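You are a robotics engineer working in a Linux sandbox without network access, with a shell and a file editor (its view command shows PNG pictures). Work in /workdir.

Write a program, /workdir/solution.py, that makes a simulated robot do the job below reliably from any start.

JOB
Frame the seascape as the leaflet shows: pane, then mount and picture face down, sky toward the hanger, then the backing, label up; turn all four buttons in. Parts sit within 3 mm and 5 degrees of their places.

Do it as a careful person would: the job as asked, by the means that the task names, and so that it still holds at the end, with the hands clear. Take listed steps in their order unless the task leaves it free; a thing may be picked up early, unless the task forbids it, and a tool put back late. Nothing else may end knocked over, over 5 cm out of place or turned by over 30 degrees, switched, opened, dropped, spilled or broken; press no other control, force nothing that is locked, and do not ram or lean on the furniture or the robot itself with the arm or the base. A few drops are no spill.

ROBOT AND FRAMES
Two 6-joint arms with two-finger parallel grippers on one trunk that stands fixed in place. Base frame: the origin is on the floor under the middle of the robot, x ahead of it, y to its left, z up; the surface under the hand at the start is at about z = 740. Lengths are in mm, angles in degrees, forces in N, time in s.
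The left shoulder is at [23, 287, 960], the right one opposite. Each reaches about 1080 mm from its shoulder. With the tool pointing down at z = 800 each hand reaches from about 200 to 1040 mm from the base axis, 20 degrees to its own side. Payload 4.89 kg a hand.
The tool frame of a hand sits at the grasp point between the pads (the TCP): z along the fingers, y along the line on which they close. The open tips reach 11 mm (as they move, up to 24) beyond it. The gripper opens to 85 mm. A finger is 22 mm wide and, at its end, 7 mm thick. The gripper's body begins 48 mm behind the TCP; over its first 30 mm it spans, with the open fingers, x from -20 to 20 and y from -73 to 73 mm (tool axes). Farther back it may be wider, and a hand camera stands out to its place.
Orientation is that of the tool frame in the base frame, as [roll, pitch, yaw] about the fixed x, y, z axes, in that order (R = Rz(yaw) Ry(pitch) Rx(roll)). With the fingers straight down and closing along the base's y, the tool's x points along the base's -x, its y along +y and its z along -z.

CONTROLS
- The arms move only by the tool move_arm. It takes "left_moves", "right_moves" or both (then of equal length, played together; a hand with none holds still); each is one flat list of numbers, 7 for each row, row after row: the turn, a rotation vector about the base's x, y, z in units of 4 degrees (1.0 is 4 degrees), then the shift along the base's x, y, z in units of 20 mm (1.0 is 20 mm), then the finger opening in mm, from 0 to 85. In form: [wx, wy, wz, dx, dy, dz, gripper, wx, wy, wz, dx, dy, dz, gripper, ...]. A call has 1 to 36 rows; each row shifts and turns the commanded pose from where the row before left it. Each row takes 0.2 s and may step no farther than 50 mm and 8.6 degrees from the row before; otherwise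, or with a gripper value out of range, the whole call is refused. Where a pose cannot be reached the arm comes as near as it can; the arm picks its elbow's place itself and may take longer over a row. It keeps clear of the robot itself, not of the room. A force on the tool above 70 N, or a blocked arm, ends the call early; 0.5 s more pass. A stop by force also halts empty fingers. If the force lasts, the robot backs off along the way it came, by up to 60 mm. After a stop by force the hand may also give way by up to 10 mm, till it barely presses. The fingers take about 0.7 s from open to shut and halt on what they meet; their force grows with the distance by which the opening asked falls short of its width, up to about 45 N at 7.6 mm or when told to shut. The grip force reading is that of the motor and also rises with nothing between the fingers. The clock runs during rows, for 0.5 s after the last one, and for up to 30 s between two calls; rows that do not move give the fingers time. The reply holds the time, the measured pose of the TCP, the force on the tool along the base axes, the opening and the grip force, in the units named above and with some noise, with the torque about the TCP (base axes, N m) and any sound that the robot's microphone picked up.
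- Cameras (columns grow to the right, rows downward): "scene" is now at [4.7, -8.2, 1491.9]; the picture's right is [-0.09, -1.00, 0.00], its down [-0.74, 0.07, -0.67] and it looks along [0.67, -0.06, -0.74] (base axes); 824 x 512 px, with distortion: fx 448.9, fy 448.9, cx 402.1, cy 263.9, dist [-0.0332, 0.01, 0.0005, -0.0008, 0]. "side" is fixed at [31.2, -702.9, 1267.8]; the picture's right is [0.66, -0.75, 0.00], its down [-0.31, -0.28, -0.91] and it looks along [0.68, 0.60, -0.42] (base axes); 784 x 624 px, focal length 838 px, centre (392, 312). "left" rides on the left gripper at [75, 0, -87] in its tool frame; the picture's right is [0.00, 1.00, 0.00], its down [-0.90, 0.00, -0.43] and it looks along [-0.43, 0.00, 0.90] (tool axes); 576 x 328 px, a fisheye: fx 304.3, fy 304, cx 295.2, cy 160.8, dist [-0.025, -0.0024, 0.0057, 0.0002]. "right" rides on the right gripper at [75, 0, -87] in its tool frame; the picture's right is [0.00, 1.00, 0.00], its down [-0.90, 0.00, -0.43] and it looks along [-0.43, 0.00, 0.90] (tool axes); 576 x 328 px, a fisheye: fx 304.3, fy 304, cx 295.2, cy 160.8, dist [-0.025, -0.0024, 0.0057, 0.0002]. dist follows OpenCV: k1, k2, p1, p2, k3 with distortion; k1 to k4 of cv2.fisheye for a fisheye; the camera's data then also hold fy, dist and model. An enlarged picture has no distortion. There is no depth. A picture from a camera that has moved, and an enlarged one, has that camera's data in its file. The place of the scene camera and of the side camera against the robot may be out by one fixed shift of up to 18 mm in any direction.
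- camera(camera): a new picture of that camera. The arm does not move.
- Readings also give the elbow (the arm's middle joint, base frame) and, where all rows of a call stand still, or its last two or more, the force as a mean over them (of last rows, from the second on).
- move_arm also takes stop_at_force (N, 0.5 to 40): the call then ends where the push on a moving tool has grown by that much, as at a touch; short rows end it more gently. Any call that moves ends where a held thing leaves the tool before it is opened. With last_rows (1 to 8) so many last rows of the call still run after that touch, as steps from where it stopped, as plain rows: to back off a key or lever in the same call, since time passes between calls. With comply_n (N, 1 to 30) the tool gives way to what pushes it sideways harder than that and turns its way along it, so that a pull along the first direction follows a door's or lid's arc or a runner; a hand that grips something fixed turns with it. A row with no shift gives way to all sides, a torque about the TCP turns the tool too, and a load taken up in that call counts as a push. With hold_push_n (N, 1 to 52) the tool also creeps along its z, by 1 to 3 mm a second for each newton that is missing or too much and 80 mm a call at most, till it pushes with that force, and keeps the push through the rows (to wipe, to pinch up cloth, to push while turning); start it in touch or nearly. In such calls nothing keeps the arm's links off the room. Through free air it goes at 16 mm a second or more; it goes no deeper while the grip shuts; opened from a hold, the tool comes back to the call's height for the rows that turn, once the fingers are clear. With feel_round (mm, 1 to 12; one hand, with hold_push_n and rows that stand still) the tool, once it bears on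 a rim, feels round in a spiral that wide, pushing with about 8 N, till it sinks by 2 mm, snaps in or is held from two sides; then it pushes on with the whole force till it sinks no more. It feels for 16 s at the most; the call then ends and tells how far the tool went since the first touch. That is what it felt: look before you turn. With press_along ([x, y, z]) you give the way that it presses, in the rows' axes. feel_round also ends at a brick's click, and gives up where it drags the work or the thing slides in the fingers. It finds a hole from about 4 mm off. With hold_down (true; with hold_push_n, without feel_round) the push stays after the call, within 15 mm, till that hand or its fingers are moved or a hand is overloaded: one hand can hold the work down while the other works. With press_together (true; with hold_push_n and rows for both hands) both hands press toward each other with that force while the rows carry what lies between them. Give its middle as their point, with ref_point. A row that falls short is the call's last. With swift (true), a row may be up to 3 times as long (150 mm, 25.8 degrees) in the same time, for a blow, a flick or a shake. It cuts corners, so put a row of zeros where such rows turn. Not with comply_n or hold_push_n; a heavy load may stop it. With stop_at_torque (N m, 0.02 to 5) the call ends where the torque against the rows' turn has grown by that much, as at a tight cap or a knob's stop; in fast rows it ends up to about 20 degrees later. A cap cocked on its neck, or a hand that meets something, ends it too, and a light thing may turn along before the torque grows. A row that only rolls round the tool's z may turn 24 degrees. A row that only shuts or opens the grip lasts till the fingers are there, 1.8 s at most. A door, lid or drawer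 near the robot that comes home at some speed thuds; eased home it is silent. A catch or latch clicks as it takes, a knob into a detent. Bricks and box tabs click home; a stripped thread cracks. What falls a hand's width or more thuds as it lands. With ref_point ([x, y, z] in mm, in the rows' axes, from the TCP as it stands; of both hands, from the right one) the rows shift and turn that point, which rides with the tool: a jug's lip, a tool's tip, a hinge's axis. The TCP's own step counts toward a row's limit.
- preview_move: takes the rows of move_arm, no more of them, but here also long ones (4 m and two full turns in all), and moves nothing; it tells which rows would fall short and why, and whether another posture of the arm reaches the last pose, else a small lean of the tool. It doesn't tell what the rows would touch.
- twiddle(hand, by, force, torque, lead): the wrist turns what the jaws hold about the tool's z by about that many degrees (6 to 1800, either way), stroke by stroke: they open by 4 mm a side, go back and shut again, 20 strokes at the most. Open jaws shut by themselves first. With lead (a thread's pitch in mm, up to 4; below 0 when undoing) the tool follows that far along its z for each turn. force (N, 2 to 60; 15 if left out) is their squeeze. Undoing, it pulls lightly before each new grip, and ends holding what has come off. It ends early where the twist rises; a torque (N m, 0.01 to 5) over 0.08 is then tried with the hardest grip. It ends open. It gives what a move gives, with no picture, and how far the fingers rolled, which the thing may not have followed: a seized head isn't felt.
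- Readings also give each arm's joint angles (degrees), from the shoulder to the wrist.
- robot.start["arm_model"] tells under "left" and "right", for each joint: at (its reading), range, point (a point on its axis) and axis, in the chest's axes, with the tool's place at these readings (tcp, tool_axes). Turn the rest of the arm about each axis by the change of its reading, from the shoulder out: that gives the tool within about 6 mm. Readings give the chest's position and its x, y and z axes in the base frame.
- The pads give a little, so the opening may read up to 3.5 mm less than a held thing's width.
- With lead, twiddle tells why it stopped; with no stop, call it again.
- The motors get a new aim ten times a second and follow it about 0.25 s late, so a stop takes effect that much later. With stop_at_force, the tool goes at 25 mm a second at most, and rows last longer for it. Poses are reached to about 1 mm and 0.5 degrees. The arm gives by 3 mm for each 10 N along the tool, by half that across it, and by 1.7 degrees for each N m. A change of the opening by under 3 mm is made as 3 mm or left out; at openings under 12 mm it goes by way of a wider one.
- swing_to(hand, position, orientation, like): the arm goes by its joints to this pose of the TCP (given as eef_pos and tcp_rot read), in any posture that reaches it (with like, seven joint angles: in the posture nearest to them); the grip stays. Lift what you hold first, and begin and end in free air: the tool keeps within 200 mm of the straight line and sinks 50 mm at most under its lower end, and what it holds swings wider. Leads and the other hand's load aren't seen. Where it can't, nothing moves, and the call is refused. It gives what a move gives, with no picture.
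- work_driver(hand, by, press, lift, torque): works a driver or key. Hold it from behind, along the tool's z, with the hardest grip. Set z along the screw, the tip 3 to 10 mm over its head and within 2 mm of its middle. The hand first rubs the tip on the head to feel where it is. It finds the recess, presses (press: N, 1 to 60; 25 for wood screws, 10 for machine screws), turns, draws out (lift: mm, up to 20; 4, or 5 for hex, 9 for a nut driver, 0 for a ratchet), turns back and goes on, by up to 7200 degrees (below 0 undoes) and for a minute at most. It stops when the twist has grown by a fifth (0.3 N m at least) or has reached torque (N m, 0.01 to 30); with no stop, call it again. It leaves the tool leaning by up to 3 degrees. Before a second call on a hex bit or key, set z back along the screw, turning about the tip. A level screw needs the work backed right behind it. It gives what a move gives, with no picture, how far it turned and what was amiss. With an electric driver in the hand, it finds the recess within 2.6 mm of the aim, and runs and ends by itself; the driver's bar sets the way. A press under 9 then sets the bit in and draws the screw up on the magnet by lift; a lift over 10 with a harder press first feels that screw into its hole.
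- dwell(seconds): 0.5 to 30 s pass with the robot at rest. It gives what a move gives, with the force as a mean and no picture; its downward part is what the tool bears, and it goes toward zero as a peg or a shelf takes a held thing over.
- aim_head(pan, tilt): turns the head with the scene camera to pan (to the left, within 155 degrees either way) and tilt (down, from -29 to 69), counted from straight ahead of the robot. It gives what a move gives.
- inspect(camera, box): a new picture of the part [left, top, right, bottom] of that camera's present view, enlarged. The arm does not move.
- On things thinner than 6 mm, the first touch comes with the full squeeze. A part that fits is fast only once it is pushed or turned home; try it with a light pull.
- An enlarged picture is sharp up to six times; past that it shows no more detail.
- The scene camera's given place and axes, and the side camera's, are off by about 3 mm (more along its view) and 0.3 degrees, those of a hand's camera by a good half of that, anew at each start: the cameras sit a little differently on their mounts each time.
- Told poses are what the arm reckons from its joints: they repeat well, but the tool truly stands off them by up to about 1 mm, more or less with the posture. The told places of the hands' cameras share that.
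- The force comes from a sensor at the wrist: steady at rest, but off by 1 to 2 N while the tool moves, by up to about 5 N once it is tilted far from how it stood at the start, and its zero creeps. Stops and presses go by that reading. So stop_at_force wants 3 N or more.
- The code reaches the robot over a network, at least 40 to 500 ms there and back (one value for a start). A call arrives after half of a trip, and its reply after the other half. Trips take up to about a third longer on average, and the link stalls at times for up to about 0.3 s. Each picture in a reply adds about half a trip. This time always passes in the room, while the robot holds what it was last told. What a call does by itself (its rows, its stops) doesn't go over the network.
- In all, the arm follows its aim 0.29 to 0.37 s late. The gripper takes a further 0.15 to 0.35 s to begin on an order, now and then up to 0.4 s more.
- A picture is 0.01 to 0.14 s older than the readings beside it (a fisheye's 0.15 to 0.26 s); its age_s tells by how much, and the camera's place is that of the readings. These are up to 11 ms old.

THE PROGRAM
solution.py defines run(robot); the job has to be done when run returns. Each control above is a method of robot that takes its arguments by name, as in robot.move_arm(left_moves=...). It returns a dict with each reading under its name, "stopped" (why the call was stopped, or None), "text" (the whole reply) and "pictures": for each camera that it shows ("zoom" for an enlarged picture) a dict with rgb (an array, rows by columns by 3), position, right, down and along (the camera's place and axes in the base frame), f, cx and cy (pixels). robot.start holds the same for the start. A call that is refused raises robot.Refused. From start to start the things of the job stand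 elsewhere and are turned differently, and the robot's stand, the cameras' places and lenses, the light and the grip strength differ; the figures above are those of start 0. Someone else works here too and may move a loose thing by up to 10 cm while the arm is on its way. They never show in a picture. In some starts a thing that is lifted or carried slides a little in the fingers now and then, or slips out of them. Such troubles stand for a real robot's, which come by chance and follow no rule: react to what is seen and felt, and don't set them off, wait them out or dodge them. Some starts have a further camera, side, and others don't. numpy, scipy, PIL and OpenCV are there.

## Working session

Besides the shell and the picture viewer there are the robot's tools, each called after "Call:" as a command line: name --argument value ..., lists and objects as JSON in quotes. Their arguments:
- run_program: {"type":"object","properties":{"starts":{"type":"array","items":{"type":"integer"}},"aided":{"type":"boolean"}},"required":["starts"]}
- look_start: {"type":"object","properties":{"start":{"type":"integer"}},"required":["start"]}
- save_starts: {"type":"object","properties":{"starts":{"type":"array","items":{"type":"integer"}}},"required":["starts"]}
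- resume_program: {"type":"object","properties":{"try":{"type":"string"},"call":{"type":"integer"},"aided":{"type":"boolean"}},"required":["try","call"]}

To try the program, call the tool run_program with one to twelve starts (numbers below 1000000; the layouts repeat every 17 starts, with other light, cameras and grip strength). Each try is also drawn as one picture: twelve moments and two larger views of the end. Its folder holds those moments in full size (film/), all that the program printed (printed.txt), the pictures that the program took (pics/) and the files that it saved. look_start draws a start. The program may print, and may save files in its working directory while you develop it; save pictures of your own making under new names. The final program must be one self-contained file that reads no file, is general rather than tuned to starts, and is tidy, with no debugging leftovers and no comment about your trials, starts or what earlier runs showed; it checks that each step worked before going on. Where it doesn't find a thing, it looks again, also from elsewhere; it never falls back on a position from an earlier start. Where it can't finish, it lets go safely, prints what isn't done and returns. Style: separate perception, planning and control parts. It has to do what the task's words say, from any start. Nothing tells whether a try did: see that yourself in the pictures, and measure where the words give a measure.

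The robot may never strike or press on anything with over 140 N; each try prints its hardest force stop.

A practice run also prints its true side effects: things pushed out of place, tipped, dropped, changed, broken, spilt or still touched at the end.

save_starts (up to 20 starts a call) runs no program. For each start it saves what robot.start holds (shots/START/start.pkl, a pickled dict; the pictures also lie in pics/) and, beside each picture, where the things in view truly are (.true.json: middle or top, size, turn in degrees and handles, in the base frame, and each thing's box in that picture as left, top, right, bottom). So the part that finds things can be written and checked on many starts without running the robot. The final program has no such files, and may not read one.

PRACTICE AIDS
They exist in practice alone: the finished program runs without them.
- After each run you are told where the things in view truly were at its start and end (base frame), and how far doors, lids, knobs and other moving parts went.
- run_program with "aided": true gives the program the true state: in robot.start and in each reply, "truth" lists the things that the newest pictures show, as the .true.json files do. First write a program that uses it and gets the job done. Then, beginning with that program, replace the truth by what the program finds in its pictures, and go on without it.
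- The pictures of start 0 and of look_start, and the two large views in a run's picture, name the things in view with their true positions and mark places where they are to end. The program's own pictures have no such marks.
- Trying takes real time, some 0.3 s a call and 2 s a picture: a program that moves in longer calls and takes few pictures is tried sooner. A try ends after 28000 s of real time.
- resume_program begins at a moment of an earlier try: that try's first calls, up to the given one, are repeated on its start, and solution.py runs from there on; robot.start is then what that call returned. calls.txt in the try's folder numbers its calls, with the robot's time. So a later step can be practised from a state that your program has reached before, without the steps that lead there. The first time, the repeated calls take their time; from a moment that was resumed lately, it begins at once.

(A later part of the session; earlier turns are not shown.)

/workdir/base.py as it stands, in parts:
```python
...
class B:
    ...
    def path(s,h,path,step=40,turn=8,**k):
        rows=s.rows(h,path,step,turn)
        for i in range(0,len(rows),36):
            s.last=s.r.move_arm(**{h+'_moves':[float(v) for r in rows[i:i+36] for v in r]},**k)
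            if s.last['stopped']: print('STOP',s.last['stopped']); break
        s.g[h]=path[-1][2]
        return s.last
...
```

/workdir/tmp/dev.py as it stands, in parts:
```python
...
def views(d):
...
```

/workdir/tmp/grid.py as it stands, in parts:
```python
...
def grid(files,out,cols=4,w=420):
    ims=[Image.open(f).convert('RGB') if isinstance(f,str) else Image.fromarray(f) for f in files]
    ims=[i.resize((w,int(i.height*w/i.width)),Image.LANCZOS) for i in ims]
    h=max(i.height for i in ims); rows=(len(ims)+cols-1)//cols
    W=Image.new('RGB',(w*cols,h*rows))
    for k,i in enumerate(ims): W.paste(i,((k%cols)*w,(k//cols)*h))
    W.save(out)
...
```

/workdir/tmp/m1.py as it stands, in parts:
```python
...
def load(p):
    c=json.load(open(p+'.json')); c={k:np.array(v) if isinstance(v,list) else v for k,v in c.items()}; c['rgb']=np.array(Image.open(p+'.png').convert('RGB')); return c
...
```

View /workdir/tmp/a.png

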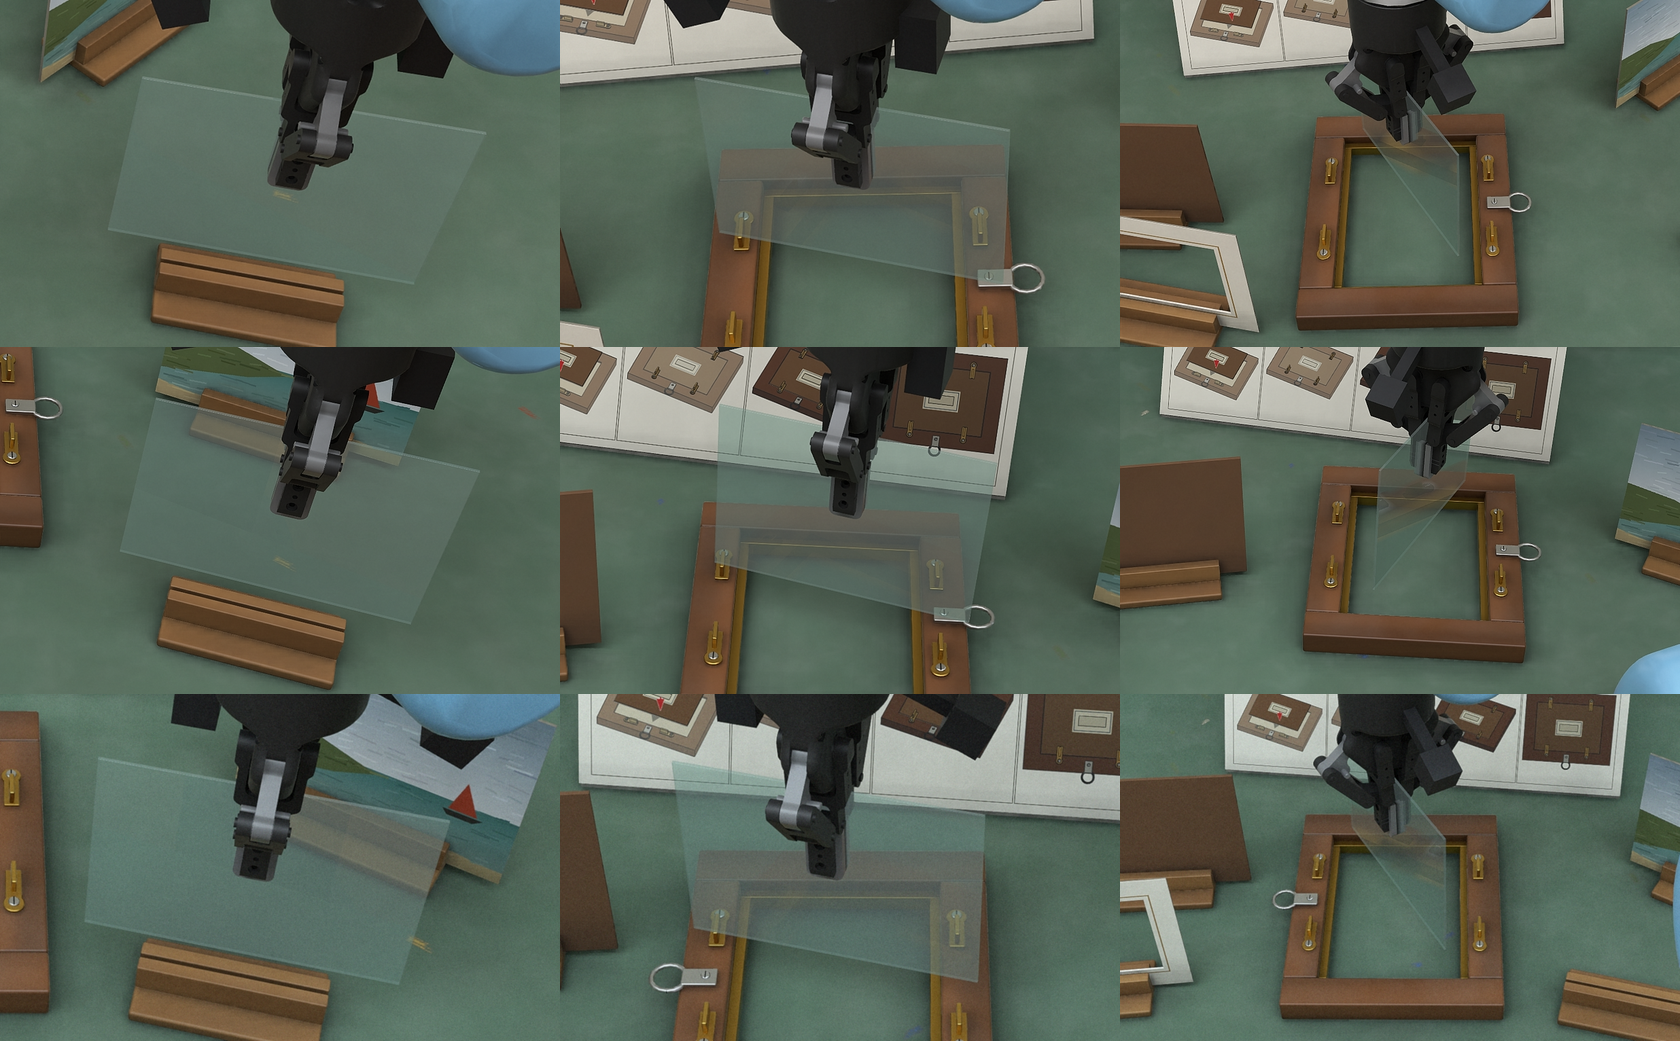

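```bash
cd /workdir; ls; ls src tmp runs; cat src/a_geom.py src/b_view.py
```

```text
base.py
exp.py
exp_ladder.py
exp_slip.py
pics
runs
shots
solution.py
src
start0
tmp
runs:
002_start0
003_start0
004_start0
005_start0
006_start0
007_start0
008_start1
008_start10
008_start11
008_start13
008_start15
008_start17
008_start3
008_start4
008_start7
008_start8
009_start13
009_start15
009_start7
010_start19
010_start22
010_start26
010_start27
010_start29
010_start34

src:
a_geom.py
b_view.py
collect.py
d_reach.py
f_hand.py
spy.py

tmp:
a.png
dev.py
grid.py
m1.py
sheet0.png
sheet1.png
sheet2.png
slips.py
trace.py
v.py
"""Frames the seascape: pane, mount, picture and backing go in, then the buttons are turned.

Each sheet is taken from its holder by the top edge, carried low over the table, stood in the
rabbet against the wall opposite the hanger and lowered on one finger, like a ladder.

Poses are 4 x 4 matrices; lengths are in mm and angles in degrees. The axes of the things:
  frame   origin under its middle on the table, y toward the hanger, z up
  holder  origin under its middle on the table, x along the slot, y the way its sheet faces
  sheet   origin at the middle of its foot, y out of the face that ends down, z to the top edge
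"""
import itertools
from dataclasses import dataclass

import cv2
import numpy as np
from scipy import ndimage, optimize
from scipy.spatial.transform import Rotation

# ======================================================================================
# Dimensions and geometry
# ======================================================================================

TABLE = 740.0
FRAME_BOX = np.array([121.0, 96.0, 22.0])   # half length, half width, height
RABBET = np.array([91.0, 66.0])             # half length and half width of the opening
LIP = 13.0                                  # height of the ledge that bears the pane
PIVOTS = [(55.0, 76.0), (-55.0, 76.0), (-55.0, -76.0), (55.0, -76.0)]
FIN_RADIUS, FIN_TOP, PLATE_TOP = 18.0, 36.0, 24.0
HOLDER_BOX = np.array([55.0, 30.0, 8.0])    # the holder's base; the sheet stands on it
HOLDER_TOP = 26.0
HALF, HEIGHT = 90.0, 130.0                  # half length and height of a sheet
THICKNESS = {"pane": 2.0, "mount": 1.5, "seascape": 1.5, "backing": 3.0}   # in laying order

DOWN = np.diag([-1.0, 1.0, -1.0, 1.0])      # fingers down, closing along y


def at(x=0.0, y=0.0, z=0.0):
    pose = np.eye(4)
    pose[:3, 3] = x, y, z
    return pose


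def turn(x=0.0, y=0.0, z=0.0):
    """The turn by a rotation vector."""
    pose = np.eye(4)
    pose[:3, :3] = Rotation.from_rotvec([x, y, z], degrees=True).as_matrix()
    return pose


def on_table(x, y, yaw):
    return at(x, y, TABLE) @ turn(z=yaw)


def yaw_of(pose):
    return np.degrees(np.arctan2(pose[1, 0], pose[0, 0]))


def planar(pose):
    return np.array([pose[0, 3], pose[1, 3], yaw_of(pose)])


def inverse(pose):
    return np.linalg.inv(pose)


def apply(pose, points):
    return np.asarray(points, float) @ pose[:3, :3].T + pose[:3, 3]


def wrap(angle):
    return (angle + 180.0) % 360.0 - 180.0


def unit(vector):
    return vector / np.linalg.norm(vector, axis=-1, keepdims=True)


def distance(a, b):
    return np.linalg.norm(a[:3, 3] - b[:3, 3])


def lattice(xs, ys, zs):
    """All points with these coordinates, as a list."""
    return np.stack(np.meshgrid(xs, ys, zs, indexing="ij"), -1).reshape(-1, 3).astype(float)


def box_corners(box):
    return lattice([-box[0], box[0]], [-box[1], box[1]], [0.0, box[2]])


SHEET_CORNERS = lattice([-HALF, HALF], [0.0], [0.0, HEIGHT])


def floor_of(kind):
    """Height over the table of what this sheet is to lie on."""
    order = list(THICKNESS)
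    return LIP + sum(THICKNESS[k] for k in order[:order.index(kind)])


def tip_reach(gap):
    """How far the fingertips stand beyond the TCP at this opening."""
    return np.interp(gap, [0, 20, 40, 60, 85], [24.2, 24.5, 22.8, 19.1, 11.3])


# ======================================================================================
# Perception
# ======================================================================================

class View:
    """A picture with its camera; `correction` is the known error of the camera's told pose."""

    def __init__(self, picture, correction=np.eye(4)):
        self.picture = picture
        self.rgb = np.asarray(picture["rgb"], np.float32)
        self.told = at(*picture["position"])
        self.told[:3, :3] = np.column_stack([picture[k] for k in ("right", "down", "along")])
        self.pose = self.told @ correction
        self.f = picture["f"]
        self.size = np.array(self.rgb.shape[1::-1], float)

    @property
    def eye(self):
        return self.pose[:3, 3]

    def project(self, points, pose=None):
        """Pixels of these points, for the camera where it is or at another pose."""
        local = apply(inverse(self.pose if pose is None else pose), points)
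        depth = np.where(local[..., 2] > 1.0, local[..., 2], np.nan)
        x, y = local[..., 0] / depth, local[..., 1] / depth
        k, r2 = self.picture.get("dist"), x * x + y * y
        if self.picture.get("model") == "fisheye":
            r = np.sqrt(r2) + 1e-12
            a = np.arctan(r)
            scale = a * (1 + k[0] * a**2 + k[1] * a**4 + k[2] * a**6 + k[3] * a**8) / r
            x, y = x * scale, y * scale
        elif k is not None:
            scale = 1 + k[0] * r2 + k[1] * r2**2 + k[4] * r2**3
            x, y = (x * scale + 2 * k[2] * x * y + k[3] * (r2 + 2 * x * x),
                    y * scale + k[2] * (r2 + 2 * y * y) + 2 * k[3] * x * y)
        return np.stack([self.picture["cx"] + self.f * x,
                         self.picture["cy"] + self.picture.get("fy", self.f) * y], -1)

    def colours(self, points):
        """The colours seen at these points; NaN outside the picture."""
        pixels = self.project(points)
        inside = np.all((pixels > 1.0) & (pixels < self.size - 1.0), -1)
        u, v = np.moveaxis(np.where(inside[..., None], pixels - 0.5, 0.0), -1, 0)
        rgb = np.stack([ndimage.map_coordinates(self.rgb[..., c], [v, u], order=1)
                        for c in range(3)], -1)
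        rgb[~inside] = np.nan
        return rgb
```

```bash
cd /workdir; cat src/d_reach.py src/f_hand.py src/spy.py src/collect.py tmp/dev.py tmp/grid.py tmp/trace.py
```

```text
# ======================================================================================
# Planning
# ======================================================================================

class Reach:
    """How far an arm has to stretch, and how its wrist stands, for a tool pointing downward."""

    def __init__(self, model, chest):
        points = np.array(model["point"]) + chest
        axis = np.array(model["axis"][1])
        tcp, along = np.array(model["tcp"]) + chest, np.array(model["tool_axes"][2])
        self.base = np.array([*points[0, :2], points[1, 2]])
        self.tool_length = (tcp - points[5]) @ along
        wrist = tcp - self.tool_length * along
        self.offset = (wrist - self.base) @ axis
        chain = np.array([points[1], points[3], points[4], wrist])
        links = np.diff(chain - np.outer(chain @ axis, axis), axis=0)
        upper, fore, self.wrist_link = np.linalg.norm(links, axis=1)
        self.length = upper + fore

    def _plane(self, poses):
        """The wrist's centre from the arm's base, and the azimuth of the arm's plane (radians)."""
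        wrist = poses[..., :3, 3] - self.tool_length * poses[..., :3, 2] - self.base
        span = np.maximum(np.hypot(wrist[..., 0], wrist[..., 1]), abs(self.offset))
        return wrist, np.arctan2(wrist[..., 1], wrist[..., 0]) - np.arcsin(self.offset / span)

    def spare(self, poses):
        """By how much the arm could stretch farther at these poses."""
        poses = np.asarray(poses)
        wrist, azimuth = self._plane(poses)
        axis = np.stack([-np.sin(azimuth), np.cos(azimuth), np.zeros_like(azimuth)], -1)
        link = self.wrist_link * unit(np.cross(poses[..., :3, 2], axis))
        return self.length - np.linalg.norm(wrist - self.offset * axis - link, axis=-1)

    def azimuth(self, pose):
        return np.degrees(self._plane(pose)[1])

    def twist(self, pose):
        """The turn of the last joint from its middle."""
        return wrap(yaw_of(pose @ DOWN) - self.azimuth(pose))

    def drawn_in(self, pose, spare=15.0):
        """The pose, moved level toward the arm's base as far as it takes to reach it."""
        step = at(*(5.0 * unit(self.base[:2] - pose[:2, 3])))
        for _ in range(100):
            if self.spare(pose) >= spare:
                break
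            pose = step @ pose
        return pose

    def sweep(self, start, goal):
        """Poses from start to goal, turning the way round that the last joint allows."""
        ends = []
        for pose in (start, goal):
            heading = self.azimuth(pose) + self.twist(pose)
            tilt = pose[:3, :3] @ (turn(z=heading) @ DOWN)[:3, :3].T
            ends.append([*pose[:3, 3], *Rotation.from_matrix(tilt).as_rotvec(degrees=True), heading])
        count = 2 + int(abs(ends[1][6] - ends[0][6]) // 24)
        return [at(*q[:3]) @ turn(*q[3:6]) @ turn(z=q[6]) @ DOWN
                for q in np.linspace(*ends, count)[1:]]


# ======================================================================================
# Control
# ======================================================================================

TRAVEL_Z = TABLE + 195.0      # at this height of the TCP the fingers pass over standing sheets


class Trouble(Exception):
    """A step did not work."""


class Link:
    """The robot's calls, keeping the newest readings."""

    def __init__(self, robot):
        self.robot = robot
        self.readings = dict(robot.start)

    def call(self, control, **arguments):
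        try:
            reply = getattr(self.robot, control)(**arguments)
        except self.robot.Refused as refusal:
            raise Trouble(f"{control} was refused: {refusal}") from refusal
        self.readings.update(reply)
        return reply


class Camera:
    """Takes pictures with one camera, corrected for its mounting error once that is known."""

    def __init__(self, link, name, carrier=lambda: np.eye(4)):
        self.link, self.name, self.carrier = link, name, carrier
        self.correction = np.eye(4)
        self.whole()

    def whole(self):
        picture = self.link.call("camera", camera=self.name)["pictures"][self.name]
        self.lens = View(picture, self.correction)
        self.mount = inverse(self.carrier()) @ self.lens.told
        return self.lens

    def close_up(self, points, margin=10.0):
        """An enlarged picture of the part of the view that holds these points."""
        pixels = self.lens.project(points, self.carrier() @ self.mount @ self.correction)
        low = np.maximum(pixels.min(0) - margin, 0.0)
        high = np.minimum(pixels.max(0) + margin, self.lens.size)
        if not np.all(high - low > 20.0):
            return self.whole()
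        reply = self.link.call("inspect", camera=self.name, box=[int(v) for v in (*low, *high)])
        return View(reply["pictures"]["zoom"], self.correction)


class Hand:
    """Moves one arm."""

    def __init__(self, link, side):
        self.link, self.side = link, side
        self.opening = 85.0
        self.reach = Reach(link.readings["arm_model"][side], link.readings["chest position"])
        self.camera = Camera(link, side, lambda: self.pose)

    @property
    def pose(self):
        pose = at(*self.link.readings[self.side + "_eef_pos"])
        angles = self.link.readings[self.side + "_tcp_rot"]
        pose[:3, :3] = Rotation.from_euler("xyz", angles, degrees=True).as_matrix()
        return pose

    @property
    def gap(self):
        return self.link.readings[self.side + "_finger_gap"]

    def _play(self, rows, **options):
        """Plays the rows; tells why they were stopped, or None."""
        for first in range(0, len(rows), 36):
            moves = [float(v) for row in rows[first:first + 36] for v in (*row, self.opening)]
            stopped = self.link.call("move_arm", **{self.side + "_moves": moves}, **options)["stopped"]
            if stopped:
                return stopped
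        return None

    def follow(self, poses, speed=200.0, turn_speed=40.0, **options):
        """Goes through the poses in straight lines; tells why it was stopped, or None."""
        rows, last = [], self.pose
        for pose in poses:
            spin = Rotation.from_matrix(pose[:3, :3] @ last[:3, :3].T).as_rotvec(degrees=True)
            shift = pose[:3, 3] - last[:3, 3]
            seconds = max(np.linalg.norm(shift) / speed, np.linalg.norm(spin) / turn_speed)
            count = max(1, int(np.ceil(seconds / 0.2)))
            rows += [np.concatenate([spin / 4.0, shift / 20.0]) / count] * count
            last = pose
        return self._play(rows, **options)

    def go(self, poses, **options):
        """Like follow, where nothing is meant to be in the way."""
        stopped = self.follow(poses, **options)
        if stopped or distance(self.pose, poses[-1]) > 6.0:
            raise Trouble(f"the {self.side} hand did not arrive: {stopped or 'out of reach'}")

    def shift(self, x=0.0, y=0.0, z=0.0, **options):
        return self.follow([at(x, y, z) @ self.pose], **options)

    def touch_down(self, depth):
        """Lowers the hand gently by this much at most; tells whether it met something."""
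        return self.shift(z=-depth, speed=9.0, stop_at_force=4.0) is not None

    def grip(self, opening):
        self.opening = opening
        self._play([np.zeros(6)])

    def travel(self, goal, opening=None):
        """Takes the empty hand to the goal, passing over the things on the table."""
        def raised(pose):
            return self.reach.drawn_in(at(z=max(0.0, TRAVEL_Z - pose[2, 3])) @ pose, 5.0)

        if self.pose[2, 3] < TRAVEL_Z - 5.0:
            self.go([raised(self.pose)], speed=150.0)
        self.opening = self.opening if opening is None else opening
        self.go(self.reach.sweep(self.pose, raised(goal)) + [goal])

    def park(self):
        """Takes the hand to its own side, out of the scene camera's way."""
        goal = at(380.0, np.sign(self.reach.base[1]) * 620.0, 1020.0) @ DOWN
        if distance(self.pose, goal) > 20.0:
            self.travel(goal, 85.0)


import json, pickle
class Spy:
    """development only: logs replies and pictures with the truth"""
    def __init__(s, r):
        s.r=r; s.start=r.start; s.Refused=r.Refused; s.f=open('log.jsonl','w'); s.tag=''; s.n=0; s.known={}; s.holders=[]; s.p=open('views.pkl','wb'); s.note(r.start,'start',{})
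    def note(s,o,n,k):
        T=o.get('truth') or []
        for x in T:
            if x['name']!='slotted holder': s.known[x['name']]=x
        H=[x for x in T if x['name']=='slotted holder']
        s.holders=H+[x for x in s.holders if all(np.linalg.norm(np.subtract(x['centre'],y['centre']))>60 for y in H)]
        rd={a:v for a,v in o.items() if a not in('pictures','arm_model')}
        s.f.write(json.dumps(dict(n=s.n,call=n,tag=s.tag,args={a:v for a,v in k.items() if 'moves' not in a},r=rd))+'\n'); s.f.flush()
        if n!='start':
            for c,p in o.get('pictures',{}).items():
                p=dict(p); p['rgb']=cv2.imencode('.png',p['rgb'])[1]
                pickle.dump(dict(n=s.n,tag=s.tag,cam=k.get('camera'),kind=c,pic=p,r=rd,known=dict(s.known),holders=list(s.holders)),s.p); s.p.flush()
        s.n+=1
    def __getattr__(s,n):
        def f(**k):
            o=getattr(s.r,n)(**k); s.note(o,n,k); return o
        return f
NAMES={'pane':'clear pane','mount':'window mount','seascape':'seascape','backing':'backing board'}
def true_frame(K):
    f=K['picture frame']; fy=f['yaw']; R=turn(z=fy)[:3,:3]
    c=np.array(f['centre'])+R@[0,10.6,9]
    L=[(0,-10.6)];W=[f['centre'][:2]]
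    for n,l in(('far left',(-55,76)),('far right',(55,76)),('near left',(-55,-76)),('near right',(55,-76))):
        x=K.get(n+' turn button')
        if x and np.linalg.norm(c+R@[*l,0]-x['pivot'])<2.2: L.append(l);W.append(x['pivot'][:2])
    L=np.array(L)@[1,1j];W=np.array(W)@[1,1j]
    q=((W-W.mean())*np.conj(L-L.mean())).sum()+5000*np.exp(1j*np.radians(fy)); q/=abs(q)
    c=W.mean()-q*L.mean()
    return on_table(c.real,c.imag,np.degrees(np.angle(q))+180)
def true_holder(K,kind):
    s=K[NAMES[kind]]
    return on_table(*s['centre'][:2],s['yaw']+180)@at(y=0 if s['tilt']==90 else 1.7)
def run(robot):
    spy=Spy(robot); link=Link(spy)
    hands={s:Hand(link,s) for s in('left','right')}
    for h in hands.values(): h.park()
    spy.tag='scene'; scene=Camera(link,'scene')
    F=true_frame(spy.known)
    scene.close_up(apply(at(*F[:3,3]),lattice([-220,260],[-430,430],[0,140])))
    spy.tag='scene_frame'; scene.close_up(apply(F,box_corners(FRAME_BOX)),14)
    for s,h in hands.items():
        spy.tag='survey'
        h.travel(h.reach.drawn_in(at(F[0,3]-60,F[1,3]+(290 if s=='left' else -290),1050)@DOWN)); h.camera.whole()
        for kind in (('mount','backing') if s=='left' else ('pane','seascape')):
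            H=true_holder(spy.known,kind); spy.tag='holder_'+kind
            p=min([H@at(z=195)@turn(z=k)@DOWN@at(x=15) for k in(0,180)],key=lambda p:abs(h.reach.twist(p)))
            h.travel(h.reach.drawn_in(p)); h.camera.close_up(apply(H,box_corners(HOLDER_BOX)),30)
        spy.tag='calib'
        az=h.reach.azimuth(F@at(z=195)@DOWN)
        for d in(-90,0,90):
            h.travel(h.reach.drawn_in(at(*F[:3,3])@turn(z=az+d)@at(-45,0,195)@DOWN)); h.camera.close_up(apply(F,box_corners(FRAME_BOX)))
        kind='mount' if s=='left' else 'pane'; D=28 if kind=='mount' else 36
        H=true_holder(spy.known,kind); S=H@at(z=8)
        G=min([at(z=130-D)@turn(z=k)@DOWN for k in(0,180)],key=lambda g:abs(h.reach.twist(F@g)))
        h.travel(at(z=60)@S@G,30); h.go([S@G],speed=80); h.grip(0)
        h.go([at(z=38)@S@G],speed=30); spy.tag='held_'+kind
        scene.close_up(apply(h.pose@inverse(G),SHEET_CORNERS),16)
        P0=h.pose
        h.follow([at(*(F[:2,3]-H[:2,3]))@P0],speed=80); P1=h.pose
        scene.close_up(apply(h.pose@inverse(G),SHEET_CORNERS),16)
        h.follow(h.reach.sweep(h.pose,F@at(z=46)@turn(z=30)@G)); spy.tag='over_'+kind
        scene.close_up(np.vstack([apply(h.pose@inverse(G),SHEET_CORNERS),apply(F,box_corners(FRAME_BOX))]),8)
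        h.follow(h.reach.sweep(h.pose,P1)); h.follow([P0],speed=80); h.follow([S@G],speed=10,stop_at_force=4); h.grip(30)
        h.park()
import pickle,glob,cv2,sys,numpy as np
sys.path.insert(0,'/workdir/tmp')
from grid import grid
def source(*parts):
    g={}; exec(compile(''.join(open(f'/workdir/src/{p}.py').read() for p in parts),'src','exec'),g); return g
def views(d):
    out=[]
    with open(d+'/views.pkl','rb') as f:
        while True:
            try: e=pickle.load(f)
            except EOFError: break
            e['pic']['rgb']=cv2.imdecode(e['pic']['rgb'],1); out.append(e)
    return out
import sys
from PIL import Image
def grid(files,out,cols=4,w=420):
    ims=[Image.open(f).convert('RGB') if isinstance(f,str) else Image.fromarray(f) for f in files]
    ims=[i.resize((w,int(i.height*w/i.width)),Image.LANCZOS) for i in ims]
    h=max(i.height for i in ims); rows=(len(ims)+cols-1)//cols
    W=Image.new('RGB',(w*cols,h*rows))
    for k,i in enumerate(ims): W.paste(i,((k%cols)*w,(k//cols)*h))
    W.save(out)
if __name__=='__main__': grid(sys.argv[3:],'tmp/a.png',int(sys.argv[1]),int(sys.argv[2]))
import json,sys,numpy as np
from scipy.spatial.transform import Rotation as Rot
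for d in sys.argv[1:]:
    print('==',d); pk={}; loc0={}
    for l in open(d+'/log.jsonl'):
        e=json.loads(l); r=e['r']
        for x in r.get('truth',[]):
            n=x['name']
            if n not in('picture frame','clear pane','window mount','seascape','backing board'): continue
            held=None
            for h in('left','right'):
                if h+'_eef_pos' in r and r[h+'_finger_gap']<4 and n!='picture frame':
                    R=Rot.from_euler('xyz',r[h+'_tcp_rot'],degrees=True).as_matrix(); loc=R.T@(np.array(x['centre'])-r[h+'_eef_pos'])
                    if np.linalg.norm(loc-[0,0,45])<60 and x['tilt']>60: held=h,loc
            if held:
                if n in loc0 and np.linalg.norm(held[1]-loc0[n])>2.6: print('  ',e['n'],r['time'],e['tag'],n,'slid',loc0[n].round(),'->',held[1].round(),x['foot_top_z'],'gap',r[held[0]+'_finger_gap'])
                if n not in loc0 or np.linalg.norm(held[1]-loc0[n])>2.6: loc0[n]=held[1]
            elif n in pk and np.linalg.norm(np.subtract(x['centre'],pk[n]))>6 and (n=='picture frame' or n not in loc0): print('  ',e['n'],r.get('time'),e['tag'],n,'moved',pk[n],x['centre'],x['yaw'])
            pk[n]=x['centre']
        if r.get('stopped') and 'as much as was asked' not in r['stopped']: print('  ',e['n'],e['tag'],r['stopped'][:100])
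```

```bash
cd /workdir; cat exp_slip.py; echo ------; cat base.py | head -120; python3 -c "
import json;print(json.dumps(json.load(open('shots/0/pics/000_scene.true.json')),indent=0)[:100])" ; ls shots/0 shots/0/pics
```

```text
import json
UP=np.array([0,0,1.])
def ext(g): return np.interp(g,[0,20,40,60,85],[24.2,24.5,22.8,19.1,11.3])
def heading(R): return np.degrees(np.arctan2(-R[1,0],-R[0,0]))
def turn_path(p0,h0,p1,h1,g):
    n=int(max(1,abs(h1-h0)//30+1))
    return [(p0+(p1-p0)*i/n,Rz(h0+(h1-h0)*i/n)@DOWN,g) for i in range(1,n+1)]
def wrap(a): return (a+180)%360-180
KNOWN={}
class Spy:
    def __init__(s,r): s.r=r; s.start=r.start; s.Refused=r.Refused; s.f=open('log.jsonl','w'); s.tag=''; s.note(r.start,'start')
    def note(s,o,n):
        T=o.get('truth') or []
        for x in T:
            if x['name']!='slotted holder': KNOWN[x['name']]=x
        H=[x for x in T if x['name']=='slotted holder']
        KNOWN['H']=H+[x for x in KNOWN.get('H',[]) if all(np.linalg.norm(np.subtract(x['centre'],y['centre']))>60 for y in H)]
        s.f.write(json.dumps(dict(call=n,tag=s.tag,r={k:v for k,v in o.items() if k not in('pictures','arm_model')}))+'\n'); s.f.flush()
    def __getattr__(s,n):
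        def f(**k):
            o=getattr(s.r,n)(**k); s.note(o,n); return o
        return f
def frame_truth():
    f=KNOWN['picture frame']; fy=f['yaw']
    c=np.array(f['centre'])+Rz(fy)@[0,10.6,9]
    L=[(0,-10.6)];W=[f['centre'][:2]]
    for n,l in(('far left',(-55,76)),('far right',(55,76)),('near left',(-55,-76)),('near right',(55,-76))):
        x=KNOWN.get(n+' turn button')
        if x and np.linalg.norm(c+Rz(fy)@[*l,0]-x['pivot'])<2.2: L.append(l);W.append(x['pivot'][:2])
    L=np.array(L)@[1,1j];W=np.array(W)@[1,1j]
    q=((W-W.mean())*np.conj(L-L.mean())).sum()+5000*np.exp(1j*np.radians(fy)); q/=abs(q)
    c=W.mean()-q*L.mean()
    return np.array([c.real,c.imag,762]),np.degrees(np.angle(q))
def place(b,h,name,t,floor,phi):
    def tag(x): b.r.tag=h+'|'+name+'|'+x
    tag('look'); b.r.camera(camera='scene')
    c,fy=frame_truth()
    al=-25 if h=='left' else 25
    k=0 if abs(wrap(fy-al))<=90 else 180
    for i in range(2):
        s=KNOWN[name]; sc=np.array(s['centre']); sy=s['yaw']
        top=sc+[0,0,65]+Rz(sy)@[0,-(2 if s['tilt']!=90 else 0),0]
        hg=wrap(sy+k); p,R=b.pose(h); tag('approach')
        b.path(h,turn_path(p,heading(R),top+[0,0,50],hg,40))
    hf=al+wrap(fy+k-al)
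    tag('down'); b.go(h,top+[0,0,-10],step=15); tag('grip'); b.grip(h,0)
    tag('lift1'); b.go(h,top+[0,0,20],step=5); tag('lift2'); b.go(h,top+[0,0,85],step=20)
    if name in('clear pane','window mount'): b.go(h,top+[0,0,135],step=20)
    for i in range(2):
        c,fy=frame_truth(); hf=al+wrap(fy+k-al)
        u=Rz(fy)@[0,-1,0]; ax=Rz(fy)@[1,0,0]; wall=np.array([c[0],c[1],floor])-66*u
        T=Rax(ax,phi); Rv=Rz(hf)@DOWN; R=T@Rv
        zt=R[:,2]; n=T@u
        p,Q=b.pose(h); tag('carry%d'%i)
        b.path(h,turn_path(p,hg if i==0 else hf,wall+u*40+[0,0,p[2]-floor],hf,0),step=25,turn=6)
    def hold(du,dz,y=0):
        f=wall+u*(du+t*np.cos(np.radians(phi)))+UP*dz
        return f+Rz(y)@(-n*t/2-zt*120),Rz(y)@R,0
    tag('above'); b.path(h,[hold(28,25,14)],step=20,turn=3)
    tag('touch'); b.path(h,[hold(28,-3,14)],step=2,stop_at_force=4)
    dz=b.pose(h)[0][2]-hold(28,0,14)[0][2]; print(name,'dz',round(dz,1))
    dz=min(dz,1.5)
    tag('unyaw'); b.path(h,[hold(28-20*i/5,dz+.7,14-14*i/5) for i in range(1,6)],step=3,turn=2)
    tag('wall'); b.path(h,[hold(-1,dz+.5)],step=2)
    tag('open'); b.grip(h,20); b.grip(h,85)
    def lad(a,d):
        a=np.radians(a); E=wall+u*(t*np.cos(a)+130*np.sin(a))+UP*130*np.cos(a)
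        return E-n*42.5-zt*(ext(85)-d)
    a0=phi+19
    tag('ladder'); b.path(h,[(lad(a,np.interp(a,[a0,80],[13,7])),R,85) for a in np.arange(a0+2,80.1,2)])
    p,_=b.pose(h)
    tag('off'); b.go(h,p+u*10,step=1)
    p,_=b.pose(h); tag('away')
    b.go(h,p+UP*160,Rv)
    p,R=b.pose(h)
    b.path(h,turn_path(p,hf,np.array([450,500 if h=='left' else -500,1000]),0,85))
def run(robot):
    b=B(Spy(robot))
    b.go('left',[450,500,1050]); b.go('right',[450,-500,1050])
    place(b,'right','clear pane',2,753,10)
    place(b,'left','window mount',1.5,755,10)
    place(b,'right','seascape',1.5,756.5,10)
    place(b,'left','backing board',3,758,10)
    b.r.camera(camera='scene')
------
import numpy as np
from scipy.spatial.transform import Rotation as Rot
from PIL import Image
def Rz(a): return Rot.from_euler('z',a,degrees=True).as_matrix()
def Rax(ax,a): 
    ax=np.array(ax,float); return Rot.from_rotvec(ax/np.linalg.norm(ax)*np.radians(a)).as_matrix()
DOWN=np.diag([-1.,1,-1])
class B:
    def __init__(s,robot):
        s.r=robot; s.last=robot.start; s.g={h:s.last[h+'_finger_gap'] for h in('left','right')}
        s.g={h:min(85,max(0,v)) for h,v in s.g.items()}
    def pose(s,h):
        return np.array(s.last[h+'_eef_pos'],float),Rot.from_euler('xyz',s.last[h+'_tcp_rot'],degrees=True).as_matrix()
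    def rows(s,h,path,step=40,turn=8):
        p,R=s.pose(h); out=[]
        for q,Q,g in path:
            w=Rot.from_matrix(Q@R.T).as_rotvec(degrees=True); d=np.array(q)-p
            n=int(max(1,np.ceil(np.linalg.norm(d)/step),np.ceil(np.linalg.norm(w)/turn)))
            out+=[[*(w/n/4),*(d/n/20),g]]*n
            p,R=np.array(q,float),Q
        return out
    def path(s,h,path,step=40,turn=8,**k):
        rows=s.rows(h,path,step,turn)
        for i in range(0,len(rows),36):
            s.last=s.r.move_arm(**{h+'_moves':[float(v) for r in rows[i:i+36] for v in r]},**k)
            if s.last['stopped']: print('STOP',s.last['stopped']); break
        s.g[h]=path[-1][2]
        return s.last
    def go(s,h,p=None,R=None,g=None,**k):
        p0,R0=s.pose(h)
        return s.path(h,[(p0 if p is None else p,R0 if R is None else R,s.g[h] if g is None else g)],**k)
    def grip(s,h,g,n=1):
        s.g[h]=g
        s.last=s.r.move_arm(**{h+'_moves':[0,0,0,0,0,0,g]*n}); return s.last
    def show(s,h,tag=''):
        l=s.last
        print(tag,l['time'],l[h+'_eef_pos'],l[h+'_tcp_rot'],'F',l[h+'_force'],'M',l[h+'_moment'],'gap',l[h+'_finger_gap'],l[h+'_finger_force'])
    def zoom(s,cam,box,name=None):
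        r=s.r.inspect(camera=cam,box=[float(v) for v in box]); p=r['pictures']['zoom']
        if name: Image.fromarray(p['rgb']).save(name+'.png')
        return p
def truth(r,name):
    t=r['truth']
    t=t['things'] if isinstance(t,dict) and 'things' in t else t
    return [x for x in t if x['name']==name]
{
"time_s": 0.0,
"things": [
{
"name": "picture frame",
"centre": [
612.0,
-68.0,
753.0
],
"size": [
shots/0:
pics
start.pkl

shots/0/pics:
000_left.json
000_left.png
000_left.true.json
000_right.json
000_right.png
000_right.true.json
000_scene.json
000_scene.png
000_scene.true.json
000_side.json
000_side.png
000_side.true.json
```

View /workdir/start0/pics/000_scene.png

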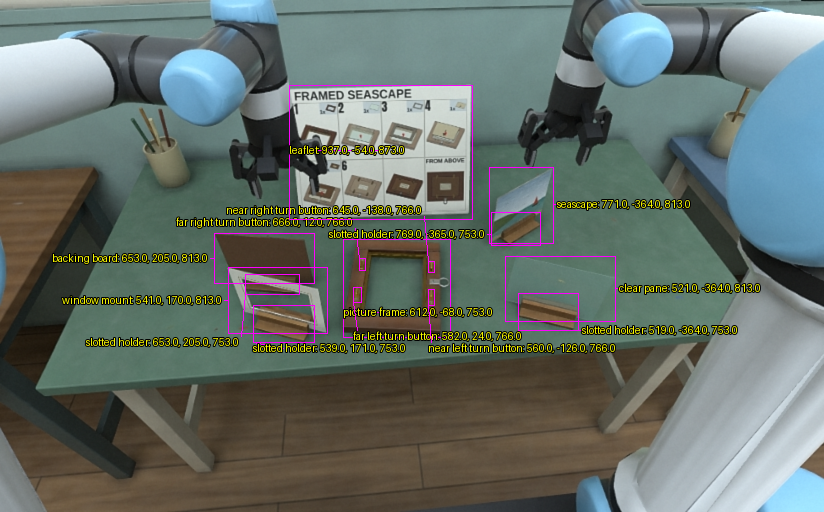

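```bash
cd /workdir; python3 -c "
import sys; sys.path.insert(0,'tmp')
from dev import *
ims=[]
for s in (34,19,22,26,27,29):
    V=views(f'runs/010_start{s}')
    if s==34: print([(e['tag'],e['cam'],e['kind'],e['pic']['rgb'].shape[:2]) for e in V]); print({k:v for k,v in V[3]['pic'].items() if k!='rgb'})
    ims+= [e['pic']['rgb'] for e in V if e['tag']=='scene' and e['kind']=='zoom']
grid(ims,'tmp/a.png',2,824)
"
```

```text
[('', 'left', 'left', (328, 576)), ('', 'right', 'right', (328, 576)), ('scene', 'scene', 'scene', (512, 824)), ('scene', 'scene', 'zoom', (511, 824)), ('scene_frame', 'scene', 'zoom', (511, 824)), ('survey', 'left', 'left', (328, 576)), ('holder_mount', 'left', 'zoom', (576, 576)), ('holder_backing', 'left', 'zoom', (576, 576)), ('calib', 'left', 'zoom', (576, 576)), ('calib', 'left', 'zoom', (576, 576)), ('calib', 'left', 'zoom', (576, 576)), ('held_mount', 'scene', 'zoom', (511, 824)), ('held_mount', 'scene', 'zoom', (511, 824)), ('over_mount', 'scene', 'zoom', (511, 824)), ('survey', 'right', 'right', (328, 576)), ('holder_pane', 'right', 'zoom', (576, 576)), ('holder_seascape', 'right', 'zoom', (576, 576)), ('calib', 'right', 'zoom', (576, 576)), ('calib', 'right', 'zoom', (576, 576)), ('calib', 'right', 'zoom', (576, 576)), ('held_pane', 'scene', 'zoom', (511, 824)), ('held_pane', 'scene', 'zoom', (511, 824)), ('over_pane', 'scene', 'zoom', (511, 824))]
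{'position': array([   5. ,  -15.5, 1493.7]), 'right': array([-0.168 , -0.9858,  0.    ]), 'down': array([-0.7164,  0.1221, -0.6869]), 'along': array([ 0.6772, -0.1154, -0.7267]), 'f': 653.2, 'cx': 462.0, 'cy': 211.6, 'age_s': 0.047}
```

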